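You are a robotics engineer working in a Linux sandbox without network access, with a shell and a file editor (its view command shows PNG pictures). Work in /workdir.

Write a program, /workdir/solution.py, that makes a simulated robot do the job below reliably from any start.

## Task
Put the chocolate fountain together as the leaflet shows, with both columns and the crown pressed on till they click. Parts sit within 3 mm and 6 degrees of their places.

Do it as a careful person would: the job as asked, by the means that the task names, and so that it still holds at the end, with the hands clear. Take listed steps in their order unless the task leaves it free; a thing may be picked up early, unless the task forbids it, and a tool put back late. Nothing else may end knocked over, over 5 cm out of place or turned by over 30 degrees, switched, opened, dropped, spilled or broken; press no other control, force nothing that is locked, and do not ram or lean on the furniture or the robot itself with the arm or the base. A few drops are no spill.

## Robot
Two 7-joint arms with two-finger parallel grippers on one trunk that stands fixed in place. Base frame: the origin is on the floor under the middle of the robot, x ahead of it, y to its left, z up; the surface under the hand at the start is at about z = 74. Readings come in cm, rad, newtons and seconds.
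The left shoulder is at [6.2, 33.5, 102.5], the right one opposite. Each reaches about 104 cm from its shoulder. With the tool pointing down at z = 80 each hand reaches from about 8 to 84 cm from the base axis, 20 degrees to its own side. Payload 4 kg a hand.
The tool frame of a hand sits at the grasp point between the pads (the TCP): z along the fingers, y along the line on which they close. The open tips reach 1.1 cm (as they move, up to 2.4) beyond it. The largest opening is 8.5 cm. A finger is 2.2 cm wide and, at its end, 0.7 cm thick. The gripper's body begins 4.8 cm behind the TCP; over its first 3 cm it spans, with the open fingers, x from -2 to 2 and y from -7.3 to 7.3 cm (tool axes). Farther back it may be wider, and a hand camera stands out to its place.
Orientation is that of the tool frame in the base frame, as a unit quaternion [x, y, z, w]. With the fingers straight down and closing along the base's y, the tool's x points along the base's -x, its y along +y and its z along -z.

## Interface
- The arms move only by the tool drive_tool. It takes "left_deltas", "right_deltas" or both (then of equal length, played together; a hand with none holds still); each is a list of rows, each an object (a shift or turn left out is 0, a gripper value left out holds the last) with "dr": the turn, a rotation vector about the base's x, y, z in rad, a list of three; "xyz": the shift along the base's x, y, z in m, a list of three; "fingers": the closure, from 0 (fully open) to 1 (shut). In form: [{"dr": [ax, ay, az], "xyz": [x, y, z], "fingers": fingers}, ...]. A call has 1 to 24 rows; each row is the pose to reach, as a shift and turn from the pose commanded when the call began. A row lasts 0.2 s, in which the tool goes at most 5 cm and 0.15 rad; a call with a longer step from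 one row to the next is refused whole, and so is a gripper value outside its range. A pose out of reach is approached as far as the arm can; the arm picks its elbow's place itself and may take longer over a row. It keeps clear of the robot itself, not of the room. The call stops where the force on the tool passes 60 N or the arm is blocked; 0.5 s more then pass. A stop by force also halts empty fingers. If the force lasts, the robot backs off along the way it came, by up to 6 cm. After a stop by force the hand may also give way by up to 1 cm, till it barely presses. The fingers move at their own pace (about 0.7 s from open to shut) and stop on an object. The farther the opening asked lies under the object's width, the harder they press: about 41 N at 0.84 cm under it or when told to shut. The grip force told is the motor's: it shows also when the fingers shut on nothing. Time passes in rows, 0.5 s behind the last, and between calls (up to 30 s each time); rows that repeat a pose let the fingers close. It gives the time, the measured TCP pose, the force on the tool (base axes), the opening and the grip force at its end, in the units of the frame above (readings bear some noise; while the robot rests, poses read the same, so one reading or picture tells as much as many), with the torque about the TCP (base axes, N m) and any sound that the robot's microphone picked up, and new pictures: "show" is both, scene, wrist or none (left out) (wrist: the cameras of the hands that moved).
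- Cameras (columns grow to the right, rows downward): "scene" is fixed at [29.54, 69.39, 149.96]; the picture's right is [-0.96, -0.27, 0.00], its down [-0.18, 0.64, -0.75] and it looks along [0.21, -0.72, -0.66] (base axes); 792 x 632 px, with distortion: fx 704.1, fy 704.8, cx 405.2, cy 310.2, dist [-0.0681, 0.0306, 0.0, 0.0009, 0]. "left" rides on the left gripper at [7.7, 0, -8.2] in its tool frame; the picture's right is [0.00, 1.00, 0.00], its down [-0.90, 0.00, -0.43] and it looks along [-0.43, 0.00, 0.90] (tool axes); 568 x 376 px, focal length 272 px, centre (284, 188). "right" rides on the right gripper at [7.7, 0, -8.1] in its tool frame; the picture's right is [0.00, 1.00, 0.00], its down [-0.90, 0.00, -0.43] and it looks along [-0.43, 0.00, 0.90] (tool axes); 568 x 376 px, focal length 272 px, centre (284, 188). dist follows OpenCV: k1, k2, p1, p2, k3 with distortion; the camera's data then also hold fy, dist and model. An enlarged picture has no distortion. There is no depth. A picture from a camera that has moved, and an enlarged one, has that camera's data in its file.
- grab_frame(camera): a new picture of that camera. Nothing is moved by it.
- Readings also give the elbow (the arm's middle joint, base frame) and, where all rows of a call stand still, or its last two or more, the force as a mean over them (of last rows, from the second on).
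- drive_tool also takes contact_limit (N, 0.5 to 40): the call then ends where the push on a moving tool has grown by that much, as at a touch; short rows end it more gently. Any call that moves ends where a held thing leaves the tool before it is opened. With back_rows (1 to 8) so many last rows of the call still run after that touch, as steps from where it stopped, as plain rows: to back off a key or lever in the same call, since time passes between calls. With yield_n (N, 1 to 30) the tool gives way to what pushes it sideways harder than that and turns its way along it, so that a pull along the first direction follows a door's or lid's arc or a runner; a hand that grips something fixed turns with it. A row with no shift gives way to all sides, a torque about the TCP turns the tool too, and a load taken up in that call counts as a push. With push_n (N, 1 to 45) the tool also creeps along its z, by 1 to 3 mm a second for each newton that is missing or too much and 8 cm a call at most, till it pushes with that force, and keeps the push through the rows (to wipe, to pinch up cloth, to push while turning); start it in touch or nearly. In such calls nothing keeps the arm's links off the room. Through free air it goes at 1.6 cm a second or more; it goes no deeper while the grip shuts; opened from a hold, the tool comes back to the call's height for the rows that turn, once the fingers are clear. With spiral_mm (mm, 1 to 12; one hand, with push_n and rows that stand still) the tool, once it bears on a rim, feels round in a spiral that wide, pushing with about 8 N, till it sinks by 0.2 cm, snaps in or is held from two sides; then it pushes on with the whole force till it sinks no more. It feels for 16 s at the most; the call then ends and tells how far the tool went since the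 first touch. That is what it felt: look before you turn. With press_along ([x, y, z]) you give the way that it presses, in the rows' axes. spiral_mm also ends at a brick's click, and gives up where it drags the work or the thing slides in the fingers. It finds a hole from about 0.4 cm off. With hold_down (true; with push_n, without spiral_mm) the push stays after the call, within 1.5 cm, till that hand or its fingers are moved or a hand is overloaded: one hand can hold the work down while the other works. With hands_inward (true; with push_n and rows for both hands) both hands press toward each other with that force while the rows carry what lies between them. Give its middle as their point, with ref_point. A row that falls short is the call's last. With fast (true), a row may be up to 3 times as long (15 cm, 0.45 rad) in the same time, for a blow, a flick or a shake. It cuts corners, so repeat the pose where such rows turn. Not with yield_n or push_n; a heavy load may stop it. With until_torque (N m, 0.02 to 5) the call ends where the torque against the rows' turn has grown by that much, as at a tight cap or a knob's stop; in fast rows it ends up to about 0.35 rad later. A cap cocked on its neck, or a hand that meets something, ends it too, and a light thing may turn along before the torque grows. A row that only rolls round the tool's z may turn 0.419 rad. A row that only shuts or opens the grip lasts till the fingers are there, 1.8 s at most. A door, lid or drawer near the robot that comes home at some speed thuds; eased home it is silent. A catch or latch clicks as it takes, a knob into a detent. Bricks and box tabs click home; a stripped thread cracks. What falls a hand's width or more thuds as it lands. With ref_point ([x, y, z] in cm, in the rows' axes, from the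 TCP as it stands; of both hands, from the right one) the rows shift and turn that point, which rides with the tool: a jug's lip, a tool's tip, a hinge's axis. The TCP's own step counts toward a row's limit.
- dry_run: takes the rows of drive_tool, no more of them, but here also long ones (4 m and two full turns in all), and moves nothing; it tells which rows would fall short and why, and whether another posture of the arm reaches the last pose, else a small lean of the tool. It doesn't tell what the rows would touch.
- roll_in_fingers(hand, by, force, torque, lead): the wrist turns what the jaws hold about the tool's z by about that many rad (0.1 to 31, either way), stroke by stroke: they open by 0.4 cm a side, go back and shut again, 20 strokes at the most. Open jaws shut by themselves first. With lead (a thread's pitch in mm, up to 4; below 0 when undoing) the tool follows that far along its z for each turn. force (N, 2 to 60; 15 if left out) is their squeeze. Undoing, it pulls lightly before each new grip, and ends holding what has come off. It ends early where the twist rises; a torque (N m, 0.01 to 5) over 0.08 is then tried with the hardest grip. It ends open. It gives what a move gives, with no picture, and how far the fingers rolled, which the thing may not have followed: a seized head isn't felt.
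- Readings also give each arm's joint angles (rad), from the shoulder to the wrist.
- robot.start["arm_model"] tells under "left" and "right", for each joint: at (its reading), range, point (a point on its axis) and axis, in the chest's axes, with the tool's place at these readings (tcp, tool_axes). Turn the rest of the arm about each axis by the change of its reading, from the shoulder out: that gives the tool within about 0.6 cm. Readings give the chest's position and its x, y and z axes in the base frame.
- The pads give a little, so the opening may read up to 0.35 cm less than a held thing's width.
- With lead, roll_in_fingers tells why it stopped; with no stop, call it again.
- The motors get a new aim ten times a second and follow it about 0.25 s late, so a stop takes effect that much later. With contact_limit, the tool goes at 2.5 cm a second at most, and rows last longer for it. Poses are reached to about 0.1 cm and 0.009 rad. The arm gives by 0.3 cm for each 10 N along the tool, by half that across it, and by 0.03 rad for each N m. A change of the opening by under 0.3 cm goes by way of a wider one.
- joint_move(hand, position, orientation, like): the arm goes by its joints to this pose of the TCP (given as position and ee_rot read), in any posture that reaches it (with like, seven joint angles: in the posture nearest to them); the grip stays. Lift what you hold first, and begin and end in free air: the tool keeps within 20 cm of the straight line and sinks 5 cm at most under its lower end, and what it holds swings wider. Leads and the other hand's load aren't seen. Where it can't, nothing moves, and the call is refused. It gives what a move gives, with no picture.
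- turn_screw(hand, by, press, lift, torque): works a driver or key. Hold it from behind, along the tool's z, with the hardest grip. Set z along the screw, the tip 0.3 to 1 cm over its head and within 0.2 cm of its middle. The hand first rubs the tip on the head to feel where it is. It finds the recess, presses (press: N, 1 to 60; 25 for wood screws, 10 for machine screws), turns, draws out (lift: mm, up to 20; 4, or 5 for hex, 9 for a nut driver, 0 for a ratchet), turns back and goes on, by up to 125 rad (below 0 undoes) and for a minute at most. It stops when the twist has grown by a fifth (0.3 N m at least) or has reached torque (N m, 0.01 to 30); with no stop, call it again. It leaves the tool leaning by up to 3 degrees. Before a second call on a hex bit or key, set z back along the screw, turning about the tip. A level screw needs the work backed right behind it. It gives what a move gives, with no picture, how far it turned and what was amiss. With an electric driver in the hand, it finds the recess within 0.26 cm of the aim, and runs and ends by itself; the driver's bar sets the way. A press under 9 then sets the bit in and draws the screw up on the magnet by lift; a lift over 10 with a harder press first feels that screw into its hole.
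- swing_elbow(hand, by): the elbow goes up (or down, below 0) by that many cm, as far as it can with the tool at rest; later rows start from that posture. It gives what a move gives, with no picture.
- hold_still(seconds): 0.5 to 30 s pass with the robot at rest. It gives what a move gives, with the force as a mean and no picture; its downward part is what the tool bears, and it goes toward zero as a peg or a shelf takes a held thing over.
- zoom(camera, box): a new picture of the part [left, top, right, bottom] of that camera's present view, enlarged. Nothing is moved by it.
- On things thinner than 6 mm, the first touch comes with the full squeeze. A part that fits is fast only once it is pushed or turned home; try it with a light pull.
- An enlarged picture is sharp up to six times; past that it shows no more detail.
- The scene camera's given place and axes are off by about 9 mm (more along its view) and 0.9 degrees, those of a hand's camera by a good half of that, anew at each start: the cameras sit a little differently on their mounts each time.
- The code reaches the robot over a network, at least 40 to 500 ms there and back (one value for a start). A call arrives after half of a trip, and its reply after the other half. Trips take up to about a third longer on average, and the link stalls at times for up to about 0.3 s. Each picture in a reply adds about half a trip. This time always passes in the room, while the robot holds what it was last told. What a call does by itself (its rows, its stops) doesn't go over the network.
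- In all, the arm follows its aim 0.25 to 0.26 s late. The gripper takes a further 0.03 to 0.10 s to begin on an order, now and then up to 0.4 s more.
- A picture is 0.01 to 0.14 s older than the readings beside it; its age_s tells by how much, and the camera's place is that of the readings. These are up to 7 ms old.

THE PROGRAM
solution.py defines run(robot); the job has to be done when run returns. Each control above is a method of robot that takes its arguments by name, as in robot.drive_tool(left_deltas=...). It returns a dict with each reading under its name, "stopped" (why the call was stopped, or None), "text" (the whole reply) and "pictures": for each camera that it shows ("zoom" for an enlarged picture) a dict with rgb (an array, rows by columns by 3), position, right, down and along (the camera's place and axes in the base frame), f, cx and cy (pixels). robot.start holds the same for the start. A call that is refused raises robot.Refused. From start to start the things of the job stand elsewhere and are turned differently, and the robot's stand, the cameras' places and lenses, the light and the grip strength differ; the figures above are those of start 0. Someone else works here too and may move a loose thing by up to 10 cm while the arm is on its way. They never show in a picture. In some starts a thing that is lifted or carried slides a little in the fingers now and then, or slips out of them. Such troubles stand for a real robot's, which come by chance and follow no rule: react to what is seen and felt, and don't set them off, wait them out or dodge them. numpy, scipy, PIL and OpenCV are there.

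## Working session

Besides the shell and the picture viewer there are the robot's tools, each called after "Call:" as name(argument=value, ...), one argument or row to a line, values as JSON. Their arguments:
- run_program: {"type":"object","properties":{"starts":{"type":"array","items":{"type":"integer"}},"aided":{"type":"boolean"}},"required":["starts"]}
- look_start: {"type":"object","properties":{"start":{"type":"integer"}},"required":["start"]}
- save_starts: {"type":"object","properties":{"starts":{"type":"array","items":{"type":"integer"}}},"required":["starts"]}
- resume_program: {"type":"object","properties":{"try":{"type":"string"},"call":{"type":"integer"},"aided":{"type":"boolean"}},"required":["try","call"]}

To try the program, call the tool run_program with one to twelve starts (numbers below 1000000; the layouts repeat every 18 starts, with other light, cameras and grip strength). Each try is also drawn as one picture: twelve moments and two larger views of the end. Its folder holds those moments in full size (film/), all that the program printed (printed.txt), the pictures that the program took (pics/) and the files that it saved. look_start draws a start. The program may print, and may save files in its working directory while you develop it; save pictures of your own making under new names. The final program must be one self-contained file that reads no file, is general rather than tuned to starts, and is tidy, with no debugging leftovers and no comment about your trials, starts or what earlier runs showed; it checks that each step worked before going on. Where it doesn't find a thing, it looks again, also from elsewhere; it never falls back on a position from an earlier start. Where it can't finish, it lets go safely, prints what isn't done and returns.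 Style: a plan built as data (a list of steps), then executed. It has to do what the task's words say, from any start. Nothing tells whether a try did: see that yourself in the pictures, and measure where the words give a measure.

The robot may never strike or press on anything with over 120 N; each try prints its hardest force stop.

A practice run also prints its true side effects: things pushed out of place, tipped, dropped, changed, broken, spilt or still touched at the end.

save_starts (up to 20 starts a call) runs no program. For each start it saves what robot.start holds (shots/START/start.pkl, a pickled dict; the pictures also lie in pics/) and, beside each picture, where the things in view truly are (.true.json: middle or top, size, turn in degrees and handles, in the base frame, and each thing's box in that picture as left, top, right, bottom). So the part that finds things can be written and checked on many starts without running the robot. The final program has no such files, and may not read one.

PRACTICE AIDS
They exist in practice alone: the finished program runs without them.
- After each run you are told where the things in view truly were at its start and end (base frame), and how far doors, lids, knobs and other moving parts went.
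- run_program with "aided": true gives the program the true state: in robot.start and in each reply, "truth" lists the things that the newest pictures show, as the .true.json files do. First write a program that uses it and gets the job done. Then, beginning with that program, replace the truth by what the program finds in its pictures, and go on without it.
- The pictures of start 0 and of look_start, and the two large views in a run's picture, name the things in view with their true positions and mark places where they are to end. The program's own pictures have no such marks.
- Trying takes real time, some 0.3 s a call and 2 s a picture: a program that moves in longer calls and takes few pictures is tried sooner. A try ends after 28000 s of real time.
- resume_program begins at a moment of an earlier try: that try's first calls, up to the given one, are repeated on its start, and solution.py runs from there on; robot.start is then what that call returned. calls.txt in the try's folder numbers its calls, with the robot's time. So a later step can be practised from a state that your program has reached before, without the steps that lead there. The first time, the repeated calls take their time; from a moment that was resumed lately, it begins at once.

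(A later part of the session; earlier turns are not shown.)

```bash
cd /workdir && wc -l src/*.py dev/hook.py && cat src/00_head.py src/10_shapes.py
```

```text
  100 src/00_head.py
  138 src/10_shapes.py
  108 src/20_vision.py
  173 src/25_fit.py
  133 src/30_arms.py
   43 src/40_plan.py
  308 src/50_job.py
   57 dev/hook.py
 1060 total
"""Puts the chocolate fountain together in the order of its leaflet.

The parts are found by matching their known outlines to the edges in the hand cameras' pictures.
A hand grips a part leaning, so that its camera looks down along the part's axis and the auger can
pass the gripper's body.  Lengths are in cm, angles in rad; poses are 4 x 4 matrices in the base
frame.  A part's own frame has its origin in the middle of its foot and z along its axis.
"""
from dataclasses import dataclass

import cv2
import numpy as np
from scipy.optimize import least_squares
from scipy.spatial.transform import Rotation

HANDS = ("left", "right")
UP = np.array([0.0, 0.0, 1.0])
FULL_OPENING = 8.5


# ---------------------------------------------------------------- geometry

def pose_of(shift=(0.0, 0.0, 0.0), turn=(0.0, 0.0, 0.0)):
    pose = np.eye(4)
    pose[:3, :3] = cv2.Rodrigues(np.array(turn, float))[0]
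    pose[:3, 3] = shift
    return pose


def nudged(pose, shift=(0.0, 0.0, 0.0), turn=(0.0, 0.0, 0.0), about=None):
    """The pose turned about a point (its own origin if none is given), then shifted."""
    about = pose[:3, 3] if about is None else about
    return pose_of(about + np.asarray(shift), turn) @ pose_of(-about) @ pose


def inverse(pose):
    return np.linalg.inv(pose)


def transform(pose, points):
    return np.asarray(points) @ pose[:3, :3].T + pose[:3, 3]


def on_axis(pose, height):
    return pose[:3, 3] + height * pose[:3, 2]


def turn_between(start, end):
    return Rotation.from_matrix(end[:3, :3] @ start[:3, :3].T).as_rotvec()


def turn_onto(direction, target):
    """The shortest turn that lays one unit vector on another."""
    normal = np.cross(direction, target)
    return unit(normal) * np.arctan2(norm(normal), direction @ target)


def tilt_of(pose):
    return float(np.arccos(np.clip(pose[2, 2], -1, 1)))


def yaw_of(pose):
    return float(np.arctan2(pose[1, 0], pose[0, 0]))


def wrapped(angle, period=2 * np.pi):
    return (angle + period / 2) % period - period / 2


def norm(vectors):
    return np.linalg.norm(vectors, axis=-1)


def unit(vectors):
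    return vectors / (norm(vectors)[..., None] + 1e-12)


def ring(radius, height, angles):
    return np.stack(np.broadcast_arrays(radius * np.cos(angles), radius * np.sin(angles), height), -1)


def tip_reach(opening):
    """How far the fingertips reach beyond the TCP; they swing on links."""
    return float(np.sqrt(5.715 ** 2 - (opening / 2 - 0.5) ** 2) - 3.25)


def finger_boxes(opening):
    """Boxes (low corner, high corner) round the finger on the tool's +y side, in tool axes."""
    face, tip = opening / 2, tip_reach(opening)
    return [((-1.1, face, tip - 3.8), (1.1, face + 0.7, tip)),
            ((-0.8, face + 0.7, tip - 4.0), (0.8, face + 1.5, tip - 0.8)),
            ((-1.9, face + 0.4, tip - 5.2), (1.9, face + 3.3, tip - 3.4)),
            ((-1.9, 0.75 * face + 0.5, tip - 7.2), (1.9, 0.7 * face + 4.3, tip - 5.0)),
            ((-1.9, 0.35 * face + 0.5, -8.5), (1.9, 0.3 * face + 6.1, tip - 6.5))]


def box_corners(low, high):
    return np.array([[x, y, z] for x in (low[0], high[0]) for y in (low[1], high[1])
                     for z in (low[2], high[2])])


# ---------------------------------------------------------------- shapes

class Shape:
    """A turned part.  Its profile runs anticlockwise as (radius, height, whether the edge is sharp)."""

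    CELL = 0.02

    def __init__(self, profile):
        self.profile = np.array([corner[:2] for corner in profile], float)
        self.sharp = [bool(corner[2]) for corner in profile]
        self.radius, self.height = self.profile.max(0)
        section = np.zeros((int(self.height / self.CELL) + 8, int(self.radius / self.CELL) + 4), np.uint8)
        cv2.fillPoly(section, [np.rint(self.profile / self.CELL + [0, 3]).astype(np.int32)], 1)
        self.section = cv2.erode(section, np.ones((3, 3), np.uint8)).astype(bool)

    def contains(self, points):
        rows, columns = self.section.shape
        row = np.clip(points[..., 2] / self.CELL + 3.5, 0, rows - 1).astype(int)
        column = np.minimum(np.hypot(points[..., 0], points[..., 1]) / self.CELL + 0.5, columns - 1)
        return self.section[row, column.astype(int)]

    def hides(self, points, eye):
        """Which of the points the part hides from the eye (all in the part's frame)."""
        rays = unit(eye - points)
        size = np.hypot(self.radius, self.height / 2)
        to_middle = [0, 0, self.height / 2] - points
        closest = (to_middle * rays).sum(1)
        near = (norm(to_middle - closest[:, None] * rays) < size) & (closest > -size)
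        steps = np.maximum(closest[near] - size, 0.1)[:, None] + np.arange(0, 2 * size, 0.15)
        hidden = np.zeros(len(points), bool)
        hidden[near] = self.contains(points[near, None] + steps[..., None] * rays[near, None]).any(1)
        return hidden

    def curves(self, eye, spacing):
        """Yields points and tangents of the sharp rims and of the silhouette."""
        distance, bearing = np.hypot(eye[0], eye[1]), np.arctan2(eye[1], eye[0])
        sides = np.roll(self.profile, -1, 0) - self.profile
        normals = unit(sides[:, ::-1] * [1, -1])
        for index, (radius, height) in enumerate(self.profile):
            if radius > 0:
                count = int(np.clip(2 * np.pi * radius / spacing, 12, 140))
                angles = np.arange(count) * 2 * np.pi / count
                if not self.sharp[index]:
                    sight = np.c_[distance * np.cos(angles - bearing) - radius, np.full(count, eye[2] - height)]
                    angles = angles[(sight @ normals[index]) * (sight @ normals[index - 1]) < 0]
                yield ring(radius, height, angles), ring(1.0, 0.0, angles + np.pi / 2)
            outward, upward = normals[index]
            grazing = outward * radius - upward * (eye[2] - height)
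            count = int(norm(sides[index]) * distance / norm(eye - [0, 0, height]) / spacing + 0.5)
            if abs(grazing) < outward * distance and count:
                line = self.profile[index] + (np.arange(count)[:, None] + 0.5) / count * sides[index]
                for side in (-1, 1):
                    angles = np.full(count, bearing + side * np.arccos(grazing / (outward * distance)))
                    yield ring(*line.T, angles), ring(*unit(sides[index]), angles)

    def edges(self, eye, spacing):
        points, tangents = map(np.concatenate, zip(*self.curves(eye, spacing)))
        seen = ~self.hides(points, eye)
        return points[seen], tangents[seen]


class Auger(Shape):
    """A shaft with a helical flight that tapers at both ends; the square socket lies along x and y."""

    FLIGHT_RADIUS, END_RADIUS, PITCH, THICKNESS, START, TURNS, TAPER = 1.15, 0.52, 1.69, 0.15, 2.43, 6.0, 0.48

    def __init__(self, profile):
        super().__init__(profile)
        self.radius = self.FLIGHT_RADIUS

    def flight_radius(self, turns):
        return np.interp(turns, (0, self.TAPER, self.TURNS - self.TAPER, self.TURNS),
                         (self.END_RADIUS, self.FLIGHT_RADIUS, self.FLIGHT_RADIUS, self.END_RADIUS), 0, 0)

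    def contains(self, points):
        x, y, z = np.moveaxis(points, -1, 0)
        off = wrapped(z - self.START - self.PITCH * np.arctan2(y, x) / (2 * np.pi), self.PITCH)
        within = np.hypot(x, y) < self.flight_radius((z - off - self.START) / self.PITCH) - 0.03
        return (within & (np.abs(off) < self.THICKNESS / 2)) | super().contains(points)

    def curves(self, eye, spacing):
        yield from super().curves(eye, spacing)
        turns = np.arange(0, self.TURNS, spacing / (2 * np.pi * self.FLIGHT_RADIUS))
        for face in (-self.THICKNESS / 2, self.THICKNESS / 2):
            rim = ring(self.flight_radius(turns), self.START + face + self.PITCH * turns, 2 * np.pi * turns)
            yield rim, unit(np.gradient(rim, axis=0))


class Spindle(Shape):
    """The base's round shaft with the square, pointed drive on top; the square lies along x and y."""

    LEVELS = ((0.3, 8.9), (0.3, 9.9), (0.11, 10.3))

    def __init__(self, profile):
        super().__init__(profile)
        self.height = self.LEVELS[-1][1]

    def contains(self, points):
        halves, heights = zip(*self.LEVELS)
        half = np.interp(points[..., 2], heights, halves, left=0, right=0)
        return (np.abs(points[..., :2]).max(-1) < half - 0.02) | super().contains(points)

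    def curves(self, eye, spacing):
        yield from super().curves(eye, spacing)
        diagonals = np.pi / 4 + np.arange(5) * np.pi / 2
        corners = np.array([ring(half * np.sqrt(2), height, diagonals) for half, height in self.LEVELS])
        for starts, ends in ((corners[:, :-1], corners[:, 1:]), (corners[:-1, :4], corners[1:, :4])):
            for start, end in zip(starts.reshape(-1, 3), ends.reshape(-1, 3)):
                count = int(1.5 * norm(np.cross(end - start, unit(eye - start))) / spacing + 0.5)
                shares = (np.arange(count)[:, None] + 1) / (count + 1)
                yield start + shares * (end - start), np.tile(unit(end - start), (count, 1))


SHAPES = {
    "base": Shape([(0, 0, 0), (6.6, 0, 0), (7.15, 0.6, 0), (6.6, 6.6, 0), (6.5, 6.82, 0), (6.2, 7.0, 0),
                   (0.57, 7.0, 0), (0.57, 8.82, 0), (0.5, 8.9, 1), (0.35, 8.9, 0), (0.35, 9.9, 0),
                   (0.12, 10.3, 0), (0, 10.3, 0)]),
    "spindle": Spindle([(0, 7.0, 0), (0.57, 7.0, 1), (0.57, 8.82, 0), (0.49, 8.9, 1), (0, 8.9, 0)]),
    "stand": Shape([(0, 0, 0), (3.4, 0, 0), (3.47, 0.1, 0), (3.45, 1.3, 1), (3.35, 1.4, 0), (0, 1.4, 0)]),
    "basin": Shape([(0.65, 0, 0), (5.5, 0, 0), (7.21, 0.55, 0), (8.87, 4.0, 1), (8.35, 4.0, 1), (7.11, 0.97, 1),
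                    (5.4, 0.4, 0), (1.35, 0.4, 1), (1.35, 1.65, 0), (1.2, 1.8, 1), (0.65, 1.8, 1)]),
    "auger": Auger([(0, 0, 0), (0.8, 0, 0), (0.8, 1.8, 1), (0.43, 2.3, 0), (0.43, 14.45, 0), (0.3, 14.6, 0),
                    (0, 14.6, 0)]),
    "lower column": Shape([(1.4, 0, 0), (1.75, 0, 0), (1.75, 4.9, 0), (2.15, 4.9, 0), (2.15, 5.2, 1),
                           (1.75, 5.2, 1), (1.75, 9.0, 0), (1.63, 9.5, 1), (1.4, 9.5, 1)]),
    "upper column": Shape([(1.8, 0, 0), (2.15, 0, 0), (2.15, 1.85, 1), (1.75, 1.85, 1), (1.75, 7.35, 0),
                           (1.63, 7.85, 1), (1.4, 7.85, 1), (1.4, 1.5, 0), (1.8, 1.5, 0)]),
    "large tier": Shape([(5.9, 0, 0), (6.2, 0, 1), (4.73, 1.25, 0), (2.15, 1.8, 1), (2.15, 3.2, 1), (1.8, 3.2, 1),
                         (1.8, 1.5, 0), (4.6, 0.9, 0)]),
    "middle tier": Shape([(4.6, 0, 0), (4.9, 0, 1), (3.96, 1.1, 1), (2.15, 1.6, 1), (2.15, 4.0, 1), (1.8, 4.0, 1),
                          (1.8, 1.3, 0), (3.85, 0.8, 0)]),
    "small tier": Shape([(3.45, 0, 0), (3.7, 0, 1), (3.24, 0.9, 1), (2.15, 1.3, 1), (2.15, 2.5, 1), (1.8, 2.5, 1),
                         (1.8, 1.0, 0), (3.1, 0.6, 0)]),
    "crown": Shape([(1.8, 0, 0), (2.15, 0, 0), (2.15, 1.7, 0), (2.8, 2.6, 1), (2.5, 2.6, 1), (1.4, 1.5, 1),
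                    (1.4, 1.2, 0), (1.8, 1.2, 0)]),
}
```

```bash
cd /workdir && cat src/20_vision.py src/25_fit.py
```

```text
# ---------------------------------------------------------------- vision

def sample(image, pixels):
    """The image at pixels given as rows by columns by 2."""
    return cv2.remap(image, pixels.astype(np.float32), None, cv2.INTER_LINEAR, borderMode=cv2.BORDER_REPLICATE)


class View:
    """A picture from a hand camera.  mounts[hand] corrects the camera's given place and axes."""

    def __init__(self, picture, hand, tool, opening, mounts):
        self.hand, self.tool, self.opening, self.mounts = hand, tool, opening, mounts
        self.given = np.eye(4)
        self.given[:3] = np.column_stack([picture[key] for key in ("right", "down", "along", "position")])
        self.focal = picture["f"]
        self.centre = np.array([picture["cx"], picture["cy"]]) - 0.5
        self.image = cv2.GaussianBlur(np.asarray(picture["rgb"], np.float32), (0, 0), 0.7)
        self.size = np.array(self.image.shape[1::-1])
        self.grain, self.directions = self._edge_directions()

    @property
    def camera(self):
        return self.given @ self.mounts[self.hand]

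    def _edge_directions(self):
        """The noise level, and each pixel's edge normal at twice its angle, fading where edges are weak."""
        across, down = (cv2.Sobel(self.image, -1, *order) / 8 for order in ((1, 0), (0, 1)))
        xx, yy, xy = (across ** 2).sum(2), (down ** 2).sum(2), (across * down).sum(2)
        grain = max(float(np.sqrt(np.median(xx + yy))), 1.0)
        return grain, np.dstack([xx - yy, 2 * xy]) / (xx + yy + (3.5 * grain) ** 2)[..., None]

    def project(self, points, camera=None):
        camera = self.camera if camera is None else camera
        local = (points - camera[:3, 3]) @ camera[:3, :3]
        return self.centre + self.focal * local[..., :2] / np.maximum(local[..., 2:], 0.5)

    def scale_at(self, point):
        """Pixels for each cm."""
        return self.focal / max((point - self.camera[:3, 3]) @ self.camera[:3, 2], 4.0)

    def clear_area(self):
        """1 where the picture shows the room, 0 on the hand's own fingers and at the border."""
        area = np.zeros(self.image.shape[:2], np.float32)
        area[3:-3, 3:-3] = 1
        for low, high in finger_boxes(self.opening):
            for side in (-1, 1):
                corners = box_corners(np.array(low) - 0.06, np.array(high) + 0.06) * [1, side, 1]
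                pixels = np.rint(self.project(transform(self.tool, corners))).astype(np.int32)
                cv2.fillConvexPoly(area, cv2.convexHull(pixels), 0)
        return area

    def find_edges(self, pixels, normals, reach):
        """The nearest strong edge along each normal, and whether there is one."""
        steps = np.arange(-reach - 1, reach + 1.01, 0.25)
        lines = pixels[:, None] + steps[:, None] * normals[:, None]
        beside = (normals[:, ::-1] * [1, -1])[:, None]
        colours = sum(sample(self.image, lines + side * beside) for side in (-1.2, 0, 1.2)) / 3
        slope = norm(colours[:, 4:] - colours[:, :-4])
        inner, steps = slope[:, 2:-2], steps[4:-4]
        peaks = (inner >= slope[:, 1:-3]) & (inner > slope[:, 3:-1]) & (inner > 2.5 * self.grain)
        best = (peaks * np.sqrt(inner) * np.exp(-(steps / reach) ** 2)).argmax(1)
        rows = np.arange(len(pixels))
        before, at, after = (slope[rows, best + offset] for offset in (0, 2, 4))
        vertex = np.clip(0.25 * (after - before) / np.maximum(2 * at - before - after, 1e-6), -0.25, 0.25)
        found = pixels + (steps[best] + vertex)[:, None] * normals
        aligned = (unit(sample(self.directions, found[None])[0]) * doubled(normals)).sum(1) > 0.6
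        return found, peaks[rows, best] & aligned


def doubled(normals):
    x, y = normals[..., 0], normals[..., 1]
    return np.stack([x * x - y * y, 2 * x * y], -1)


class Outline:
    """The edges that a view would show of a shape at a pose; covers are (shape, pose) of things in the way."""

    def __init__(self, view, shape, pose, covers=(), gap=3.0):
        self.view = view
        eye = view.camera[:3, 3]
        spacing = gap / view.scale_at(on_axis(pose, shape.height))
        points, tangents = shape.edges(transform(inverse(pose), eye), spacing)
        placed = transform(pose, points)
        pixels = view.project(placed)
        along = view.project(transform(pose, points + 0.01 * tangents)) - pixels
        seen = sample(view.clear_area(), pixels[None])[0] > 0.99 if len(points) else np.zeros(0, bool)
        for cover, place in covers:
            into = inverse(place)
            seen[seen] = ~cover.hides(transform(into, placed[seen]), transform(into, eye))
        self.whole = len(points)
        self.points, self.pixels = points[seen], pixels[seen]
        self.normals = unit(along[seen, ::-1] * [1, -1])

    def agreement(self, poses):
        """For each of the poses nearby, the sum of how well the picture's edges run along the outline."""
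        if not len(self.points):
            return np.zeros(len(poses))
        placed = self.points @ poses[:, :3, :3].transpose(0, 2, 1) + poses[:, None, :3, 3]
        return (sample(self.view.directions, self.view.project(placed)) * doubled(self.normals)).sum((1, 2))

    def matches(self, reach):
        """The outline's points that have an edge near them, those edges' pixels and their normals."""
        if not len(self.points):
            return self.points, self.pixels, self.normals
        found, good = self.view.find_edges(self.pixels, self.normals, reach)
        return self.points[good], found[good], self.normals[good]


@dataclass
class Sighting:
    """A fitted pose; of the outline's points that were in view, so many lay on an edge."""
    pose: np.ndarray
    matched: int
    in_view: int

    @property
    def share(self):
        return self.matched / (self.in_view + 8)

    @property
    def evidence(self):
        return self.matched - 0.4 * self.in_view


def grid(reach, step):
    steps = np.arange(-np.ceil(reach / step), np.ceil(reach / step) + 1) * step
    return np.stack(np.meshgrid(steps, steps), -1).reshape(-1, 2)


def snap(views, shape, pose, reach, covers=()):
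    """The pose, shifted level by up to reach to where the outline agrees best with the pictures."""
    scale = max(view.scale_at(on_axis(pose, shape.height)) for view in views)
    shifts = grid(reach, 1.2 / scale)
    poses = np.tile(pose, (len(shifts), 1, 1))
    poses[:, :2, 3] += shifts
    scores = sum(Outline(view, shape, pose, covers, gap=5.0).agreement(poses) for view in views)
    return poses[np.argmax(scores - 1e-3 * norm(shifts))]


def judge(views, shape, pose, covers=()):
    matched = in_view = 0
    for view in views:
        outline = Outline(view, shape, pose, covers)
        points, found, _ = outline.matches(1.5)
        tolerance = max(0.8, 0.025 * view.scale_at(on_axis(pose, shape.height)))
        matched += int((norm(view.project(transform(pose, points)) - found) < tolerance).sum())
        in_view += len(outline.points)
    return Sighting(pose, matched, in_view)


def fit(views, shape, guess, slack, covers=(), frame=None, reaches=(3.0, 2.0, 1.5)):
    """Fits the outline to the edges.  slack: how far the guess may be off along and about the frame's axes."""
    frame = pose_of(on_axis(guess, shape.height / 2)) if frame is None else frame
    motions = np.diag(slack)[np.array(slack) > 0]
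    in_frame = inverse(frame) @ guess

    def placed(amounts):
        motion = amounts @ motions
        return frame @ pose_of(motion[:3], motion[3:]) @ in_frame

    def misses(amounts):
        pose = placed(amounts)
        return np.concatenate([((view.project(transform(pose, points)) - found) * normals).sum(1)
                               for view, (points, found, normals) in zip(views, matches)])

    amounts, identity = np.zeros(len(motions)), np.eye(len(motions))
    for reach in reaches:
        matches = [Outline(view, shape, placed(amounts), covers).matches(reach) for view in views]
        for _ in range(4):
            miss = misses(amounts)
            slopes = np.array([misses(amounts + 1e-3 * step) - miss for step in identity]) / 1e-3
            weighted = slopes / (1 + (miss / (0.4 * reach)) ** 2) ** 2
            amounts = amounts - np.linalg.solve(weighted @ slopes.T + identity, weighted @ miss + amounts)
    return judge(views, shape, placed(amounts), covers)


class TableMap:
    """A grid over the work area, on which the rims of upright parts are looked for."""

    CORNER, CELL, CELLS = np.array([12.0, -66.0]), 0.2, (440, 680)

    def __init__(self, view, level):
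        self.view, self.level = view, level
        self.places = self.CORNER + self.CELL * np.stack(np.indices(self.CELLS), -1)
        self.clear = view.clear_area()

    def _rim_scores(self, radius, height):
        pixels = self.view.project(np.dstack([self.places, np.full(self.CELLS, self.level + height)]))
        flat = sample(self.view.image, pixels)
        along_x, along_y = (cv2.Sobel(flat, -1, *order) / 8 for order in ((0, 1), (1, 0)))
        xx, yy, xy = (np.einsum("ijk,ijk->ij", a, b) for a, b in
                      ((along_x, along_x), (along_y, along_y), (along_x, along_y)))
        weight = sample(self.clear, pixels) / (xx + yy + (3.5 * self.view.grain) ** 2)
        steps = np.arange(-int(radius / self.CELL) - 2, int(radius / self.CELL) + 3)
        offsets = np.stack(np.meshgrid(steps, steps, indexing="ij"), -1)
        band = np.maximum(1 - np.abs(norm(offsets) - radius / self.CELL), 0)
        kernel = doubled(unit(offsets)) * (band / band.sum())[..., None]
        return sum(cv2.filter2D(field * weight, -1, kernel[..., index], borderType=cv2.BORDER_CONSTANT)
                   for index, field in enumerate((xx - yy, 2 * xy)))

    def candidates(self, rims, count):
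        """The places where circles of these (radius, height) show best."""
        scores = np.mean([cv2.dilate(self._rim_scores(*rim), np.ones((2, 2))) for rim in rims], 0)
        for _ in range(count):
            cell = np.unravel_index(scores.argmax(), scores.shape)
            if scores[cell] > 0.15:
                yield pose_of([*self.places[cell], self.level])
            scores[norm(self.places - self.places[cell]) < 2.5] = 0


RIMS = {
    "base": ((6.58, 6.65), (7.15, 0.6)),
    "stand": ((3.45, 1.35),),
    "basin": ((8.87, 4.0), (8.35, 4.0), (7.11, 0.97)),
    "lower column": ((1.7, 9.5), (1.38, 9.5), (2.15, 5.2)),
    "upper column": ((1.7, 7.85), (1.38, 7.85), (2.15, 1.85)),
    "large tier": ((6.2, 0.0), (2.15, 3.2), (1.8, 3.2)),
    "middle tier": ((4.9, 0.0), (3.96, 1.1), (2.15, 4.0), (1.8, 4.0)),
    "small tier": ((3.7, 0.0), (3.24, 0.9), (2.15, 2.5), (1.8, 2.5)),
    "crown": ((2.8, 2.6), (2.5, 2.6), (1.4, 1.5)),
}


def spot(view, name, level, depth_slack, count=4):
    """Sightings of an upright part anywhere in a view."""
    shape = SHAPES[name]
    sightings = [fit([view], shape, snap([view], shape, guess, 0.4), (0.5, 0.5, depth_slack, 0, 0, 0),
                     reaches=(2.0, 1.5))
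                 for guess in TableMap(view, level).candidates(RIMS[name], count)]
    return [sighting for sighting in sightings if sighting.evidence > 0]


def identify(views, names, level, depth_slack):
    """For each part, the (view, sighting) pairs at the place where the views agree best that it stands."""
    claims = []
    for name in names:
        seen = [(view, sighting) for view in views for sighting in spot(view, name, level, depth_slack)]
        for _, leader in seen:
            group = [pair for pair in seen if norm(pair[1].pose[:2, 3] - leader.pose[:2, 3]) < 3.0]
            strength = sum(sighting.evidence / np.sqrt(sighting.in_view) for _, sighting in group)
            claims.append((strength, name, leader.pose[:2, 3], group))
    found, taken = {}, []
    for strength, name, place, group in sorted(claims, key=lambda claim: -claim[0]):
        radius = SHAPES[name].radius
        if name not in found and all(norm(place - other) > 0.8 * (radius + size) for other, size in taken):
            found[name] = group
            taken.append((place, radius))
    return found


def calibrate(views, groups, mounts, level):
    """Adjusts the cameras' mounts, the table's level and the parts' places till all views agree."""
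    names = list(groups)
    places = [np.median([sighting.pose[:2, 3] for _, sighting in groups[name]], 0) for name in names]
    first = np.concatenate([np.zeros(12), [level], *places])
    slack = np.concatenate([[1.0] * 3, [0.02] * 3] * 2 + [[0.3], [3.0] * 2 * len(names)])

    def adopt(values):
        mounts.update({hand: pose_of(*mount) for hand, mount in zip(HANDS, values[:12].reshape(2, 2, 3))})
        return {name: pose_of([*place, values[12]]) for name, place in zip(names, values[13:].reshape(-1, 2))}

    def misses(values, matches):
        poses = adopt(values)
        return np.concatenate([(values - first) / slack * 0.3] + [
            ((view.project(transform(poses[name], points)) - found) * normals).sum(1)
            for name, view, (points, found, normals) in matches])

    def solved(values, matches, spread):
        return least_squares(misses, values, x_scale=slack, loss="cauchy", f_scale=spread, args=(matches,),
                             max_nfev=25).x

    matches = [(name, view, Outline(view, SHAPES[name], sighting.pose, gap=8.0).matches(1.5))
               for name in names for view, sighting in groups[name]]
    values = solved(solved(first, matches, 6.0), matches, 1.0)
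    for reach in (2.0, 1.5):
        poses = adopt(values)
        values = solved(values, [(name, view, Outline(view, SHAPES[name], poses[name]).matches(reach))
                                 for name in names for view in views], 0.4)
    return adopt(values), values[12]
```

```bash
cd /workdir && cat src/30_arms.py src/40_plan.py
```

```text
# ---------------------------------------------------------------- arms

UPPER_ARM, FOREARM, WRIST_TO_TCP = 42.1, 31.4, 31.0
SIDE = {"left": 1, "right": -1}
OTHER = {"left": "right", "right": "left"}
LENS = np.array([7.7, 0.0, -8.15])
BODY_BALLS = np.array([(0, 0, -6.8, 2.2), (0, 0, -10.5, 4.0), (8.3, 0, -9.7, 2.4), (5.5, 0, -11, 1.5),
                       (-5, 0, -12, 2.8), (6, 2.5, -17, 3), (6, -2.5, -17, 3)]
                      + [(0, 0, z, 4.8) for z in range(-14, -35, -4)])


class Trouble(Exception):
    """A step didn't go as planned."""


def leaning(yaw, lean, place=(0.0, 0.0, 0.0)):
    """A tool pose with the camera on top and the fingers pointing down and, by lean, out along yaw."""
    return pose_of(place, yaw * UP) @ pose_of(turn=(0, -lean, 0)) @ pose_of(turn=(np.pi, 0, 0))


def hand_balls(opening):
    """Balls (x, y, z, radius) in tool axes that stand in for the hand."""
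    corners = np.vstack([box_corners(*box) for box in finger_boxes(opening)])
    corners = np.vstack([corners, corners * [0, 1, 1]])
    corners = np.vstack([corners, corners * [1, -1, 1]])
    return np.vstack([np.c_[corners, np.zeros(len(corners))], BODY_BALLS])


class Arms:
    """The robot's controls in terms of tool poses."""

    def __init__(self, robot):
        self.robot = robot
        self.readings = dict(robot.start)
        self.mounts = {hand: np.eye(4) for hand in HANDS}
        self.shoulders = {hand: np.add(robot.start["chest position"], robot.start["arm_model"][hand]["point"][1])
                          for hand in HANDS}
        self.clicks = 0

    def call(self, control, **arguments):
        reply = getattr(self.robot, control)(**arguments)
        self.readings.update(reply)
        self.clicks += "click" in reply["text"]
        return reply

    def tool(self, hand):
        turn = Rotation.from_quat(self.readings[hand + "_ee_rot"]).as_rotvec()
        return pose_of(self.readings[hand + "_position"], turn)

    def opening(self, hand):
        return self.readings[hand + "_grip_width"]

    def bearing(self, hand, point):
        x, y = np.asarray(point)[:2] - self.shoulders[hand][:2]
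        return float(np.arctan2(y, x))

    def posture(self, hand, tool):
        """The joint angles that reach a pose with the elbow at its highest."""
        mirror = np.diag([1, SIDE[hand], 1])
        wrist = mirror @ (on_axis(tool, -WRIST_TO_TCP) - self.shoulders[hand])
        elbow = np.arccos(np.clip((wrist @ wrist - UPPER_ARM ** 2 - FOREARM ** 2) / (2 * UPPER_ARM * FOREARM), -1, 1))
        bearing = np.arctan2(wrist[1], wrist[0])
        shoulder = (np.arctan2(norm(wrist[:2]), wrist[2])
                    - np.arctan2(FOREARM * np.sin(elbow), UPPER_ARM + FOREARM * np.cos(elbow)))
        forearm = (pose_of(turn=bearing * UP) @ pose_of(turn=(0, shoulder + elbow, 0)))[:3, :3]
        axes = forearm.T @ mirror @ tool[:3, :3] @ mirror
        return np.array([-bearing, shoulder, 0.0, elbow, np.arctan2(axes[1, 2], axes[0, 2]),
                         np.arccos(np.clip(axes[2, 2], -1, 1)), np.arctan2(-axes[2, 1], axes[2, 0])])

    def strain(self, hand, tool):
        """0 for a comfortable pose, about 1 near a joint's limit, infinite beyond it."""
        joints = self.posture(hand, tool)
        limits = np.array([(-2.0, 2.0), (-1.0, 1.8), (-1, 1), (0.35, 2.42), (-2.6, 2.6), (0.1, 1.92), (-2.8, 2.8)])
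        easy = np.array([(-1.2, 1.2), (-0.3, 1.4), (0, 0), (0.80, 2.15), (-1.3, 1.3), (0.4, 1.60), (-2.0, 2.0)])
        excess = np.maximum((joints[:, None] - easy) / (limits - easy), 0)
        return np.inf if excess.max() > 1 else float((excess ** 2).sum())

    def shift(self, hand, shift, turn=(0.0, 0.0, 0.0), pace=3.5, **options):
        """Moves the tool by a shift and turn, pace cm a row; tells whether it went all the way."""
        shift, turn = np.array(shift, float), np.array(turn, float)
        count = int(max(norm(shift) / pace, norm(turn) / 0.12)) + 1
        for done in range(0, count, 24):
            shares = np.arange(1, min(24, count - done) + 1) / count
            rows = [{"xyz": (share * shift / 100).tolist(), "dr": (share * turn).tolist()} for share in shares]
            if self.call("drive_tool", **{hand + "_deltas": rows}, **options)["stopped"]:
                return False
        return True

    def move(self, hand, target, **options):
        """Moves the tool straight to a pose; turns finer than the arm can make are left out."""
        tool = self.tool(hand)
        turn = turn_between(tool, target)
        return self.shift(hand, target[:3, 3] - tool[:3, 3], turn * (norm(turn) > 0.008), **options)

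    def settle(self, hand, target, tolerance=0.07):
        """Takes out what is left between the tool and a pose that it has all but reached."""
        for _ in range(4):
            miss = target[:3, 3] - self.tool(hand)[:3, 3]
            if np.abs(miss).max() < tolerance:
                break
            self.shift(hand, 0.8 * miss)

    def raise_elbow(self, hand):
        highest = self.shoulders[hand][2] + UPPER_ARM * np.cos(self.posture(hand, self.tool(hand))[1])
        sag = highest - self.readings[hand + "_elbow"][2]
        if sag > 2.0:
            self.call("swing_elbow", hand=hand, by=float(sag))

    def swing(self, hand, target):
        """Goes to a pose in free air by the joints, into the posture with the elbow up."""
        self.call("joint_move", hand=hand, position=target[:3, 3].tolist(),
                  orientation=Rotation.from_matrix(target[:3, :3]).as_quat().tolist(),
                  like=self.posture(hand, target).tolist())

    def set_opening(self, hand, opening):
        closure = float(np.clip(1 - opening / FULL_OPENING, 0, 1))
        self.call("drive_tool", **{hand + "_deltas": [{"fingers": closure}] * 2})

    def look(self, hand):
        picture = self.call("grab_frame", camera=hand)["pictures"][hand]
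        return View(picture, hand, self.tool(hand), self.opening(hand), self.mounts)

    def look_closely(self, view, points, margin):
        """An enlarged picture of the points and margin cm round them; the hand must be where it took the view."""
        pixels = view.project(np.array(points))
        half = np.ptp(pixels, axis=0) / 2 + margin * view.scale_at(np.mean(points, 0))
        half = view.size * np.clip((half / view.size).max(), 1 / 12, 1 / 2)
        middle = np.clip((pixels.min(0) + pixels.max(0)) / 2, half, view.size - half)
        box = np.r_[middle - half, middle + half].tolist()
        picture = self.call("zoom", camera=view.hand, box=box)["pictures"]["zoom"]
        return View(picture, view.hand, view.tool, view.opening, self.mounts)


# ---------------------------------------------------------------- the plan

@dataclass(frozen=True)
class Step:
    """One picture of the leaflet: a part is threaded on the post of an earlier one."""
    part: str
    post: str
    seat: float         # height of the part's foot over the table once it is home
    mouth: float        # height of its bore's lower end over its foot
    width: float        # its width where it is gripped
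    tips: float         # height of the fingers' lowest corner over its foot
    leans: tuple        # the leans of the hand that suit it, best first
    clicks: bool = False
    keyed: bool = False  # it fits only in quarter turns

    def grip(self, lean):
        """The tool's pose in the part's frame."""
        behind_tip = 1.0
        height = self.tips + behind_tip * np.cos(lean) + 1.1 * np.sin(lean)
        return leaning(0.0, lean, height * UP) @ pose_of((behind_tip - tip_reach(self.width)) * UP)

    @property
    def opening(self):
        return min(self.width + 2.6, FULL_OPENING)


PAST_AUGER = (0.6, 0.75, 0.52, 0.9)
PLAN = [
    Step("basin", post="spindle", seat=7.0, mouth=0.0, width=2.7, tips=0.58, leans=(0.6, 0.7)),
    Step("auger", post="spindle", seat=8.9, mouth=0.0, width=0.9, tips=12.75, leans=(0.25, 0.35), keyed=True),
    Step("lower column", post="basin", seat=7.4, mouth=0.0, width=3.5, tips=6.7, leans=PAST_AUGER, clicks=True),
    Step("large tier", post="lower column", seat=11.1, mouth=1.5, width=4.3, tips=1.95, leans=PAST_AUGER),
    Step("upper column", post="lower column", seat=15.4, mouth=0.0, width=3.5, tips=5.0, leans=PAST_AUGER,
         clicks=True),
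    Step("middle tier", post="upper column", seat=15.95, mouth=1.3, width=4.3, tips=2.0, leans=PAST_AUGER),
    Step("small tier", post="upper column", seat=18.95, mouth=1.0, width=4.3, tips=1.42, leans=PAST_AUGER),
    Step("crown", post="upper column", seat=22.05, mouth=0.0, width=5.6, tips=1.1, leans=PAST_AUGER, clicks=True),
]
SEATS = {"base": 0.0, "spindle": 0.0, **{step.part: step.seat for step in PLAN}}
POST_TOPS = {"spindle": 10.3, "basin": 8.8, "lower column": 16.9, "upper column": 23.25}
STAND_HEIGHT = 1.4
```

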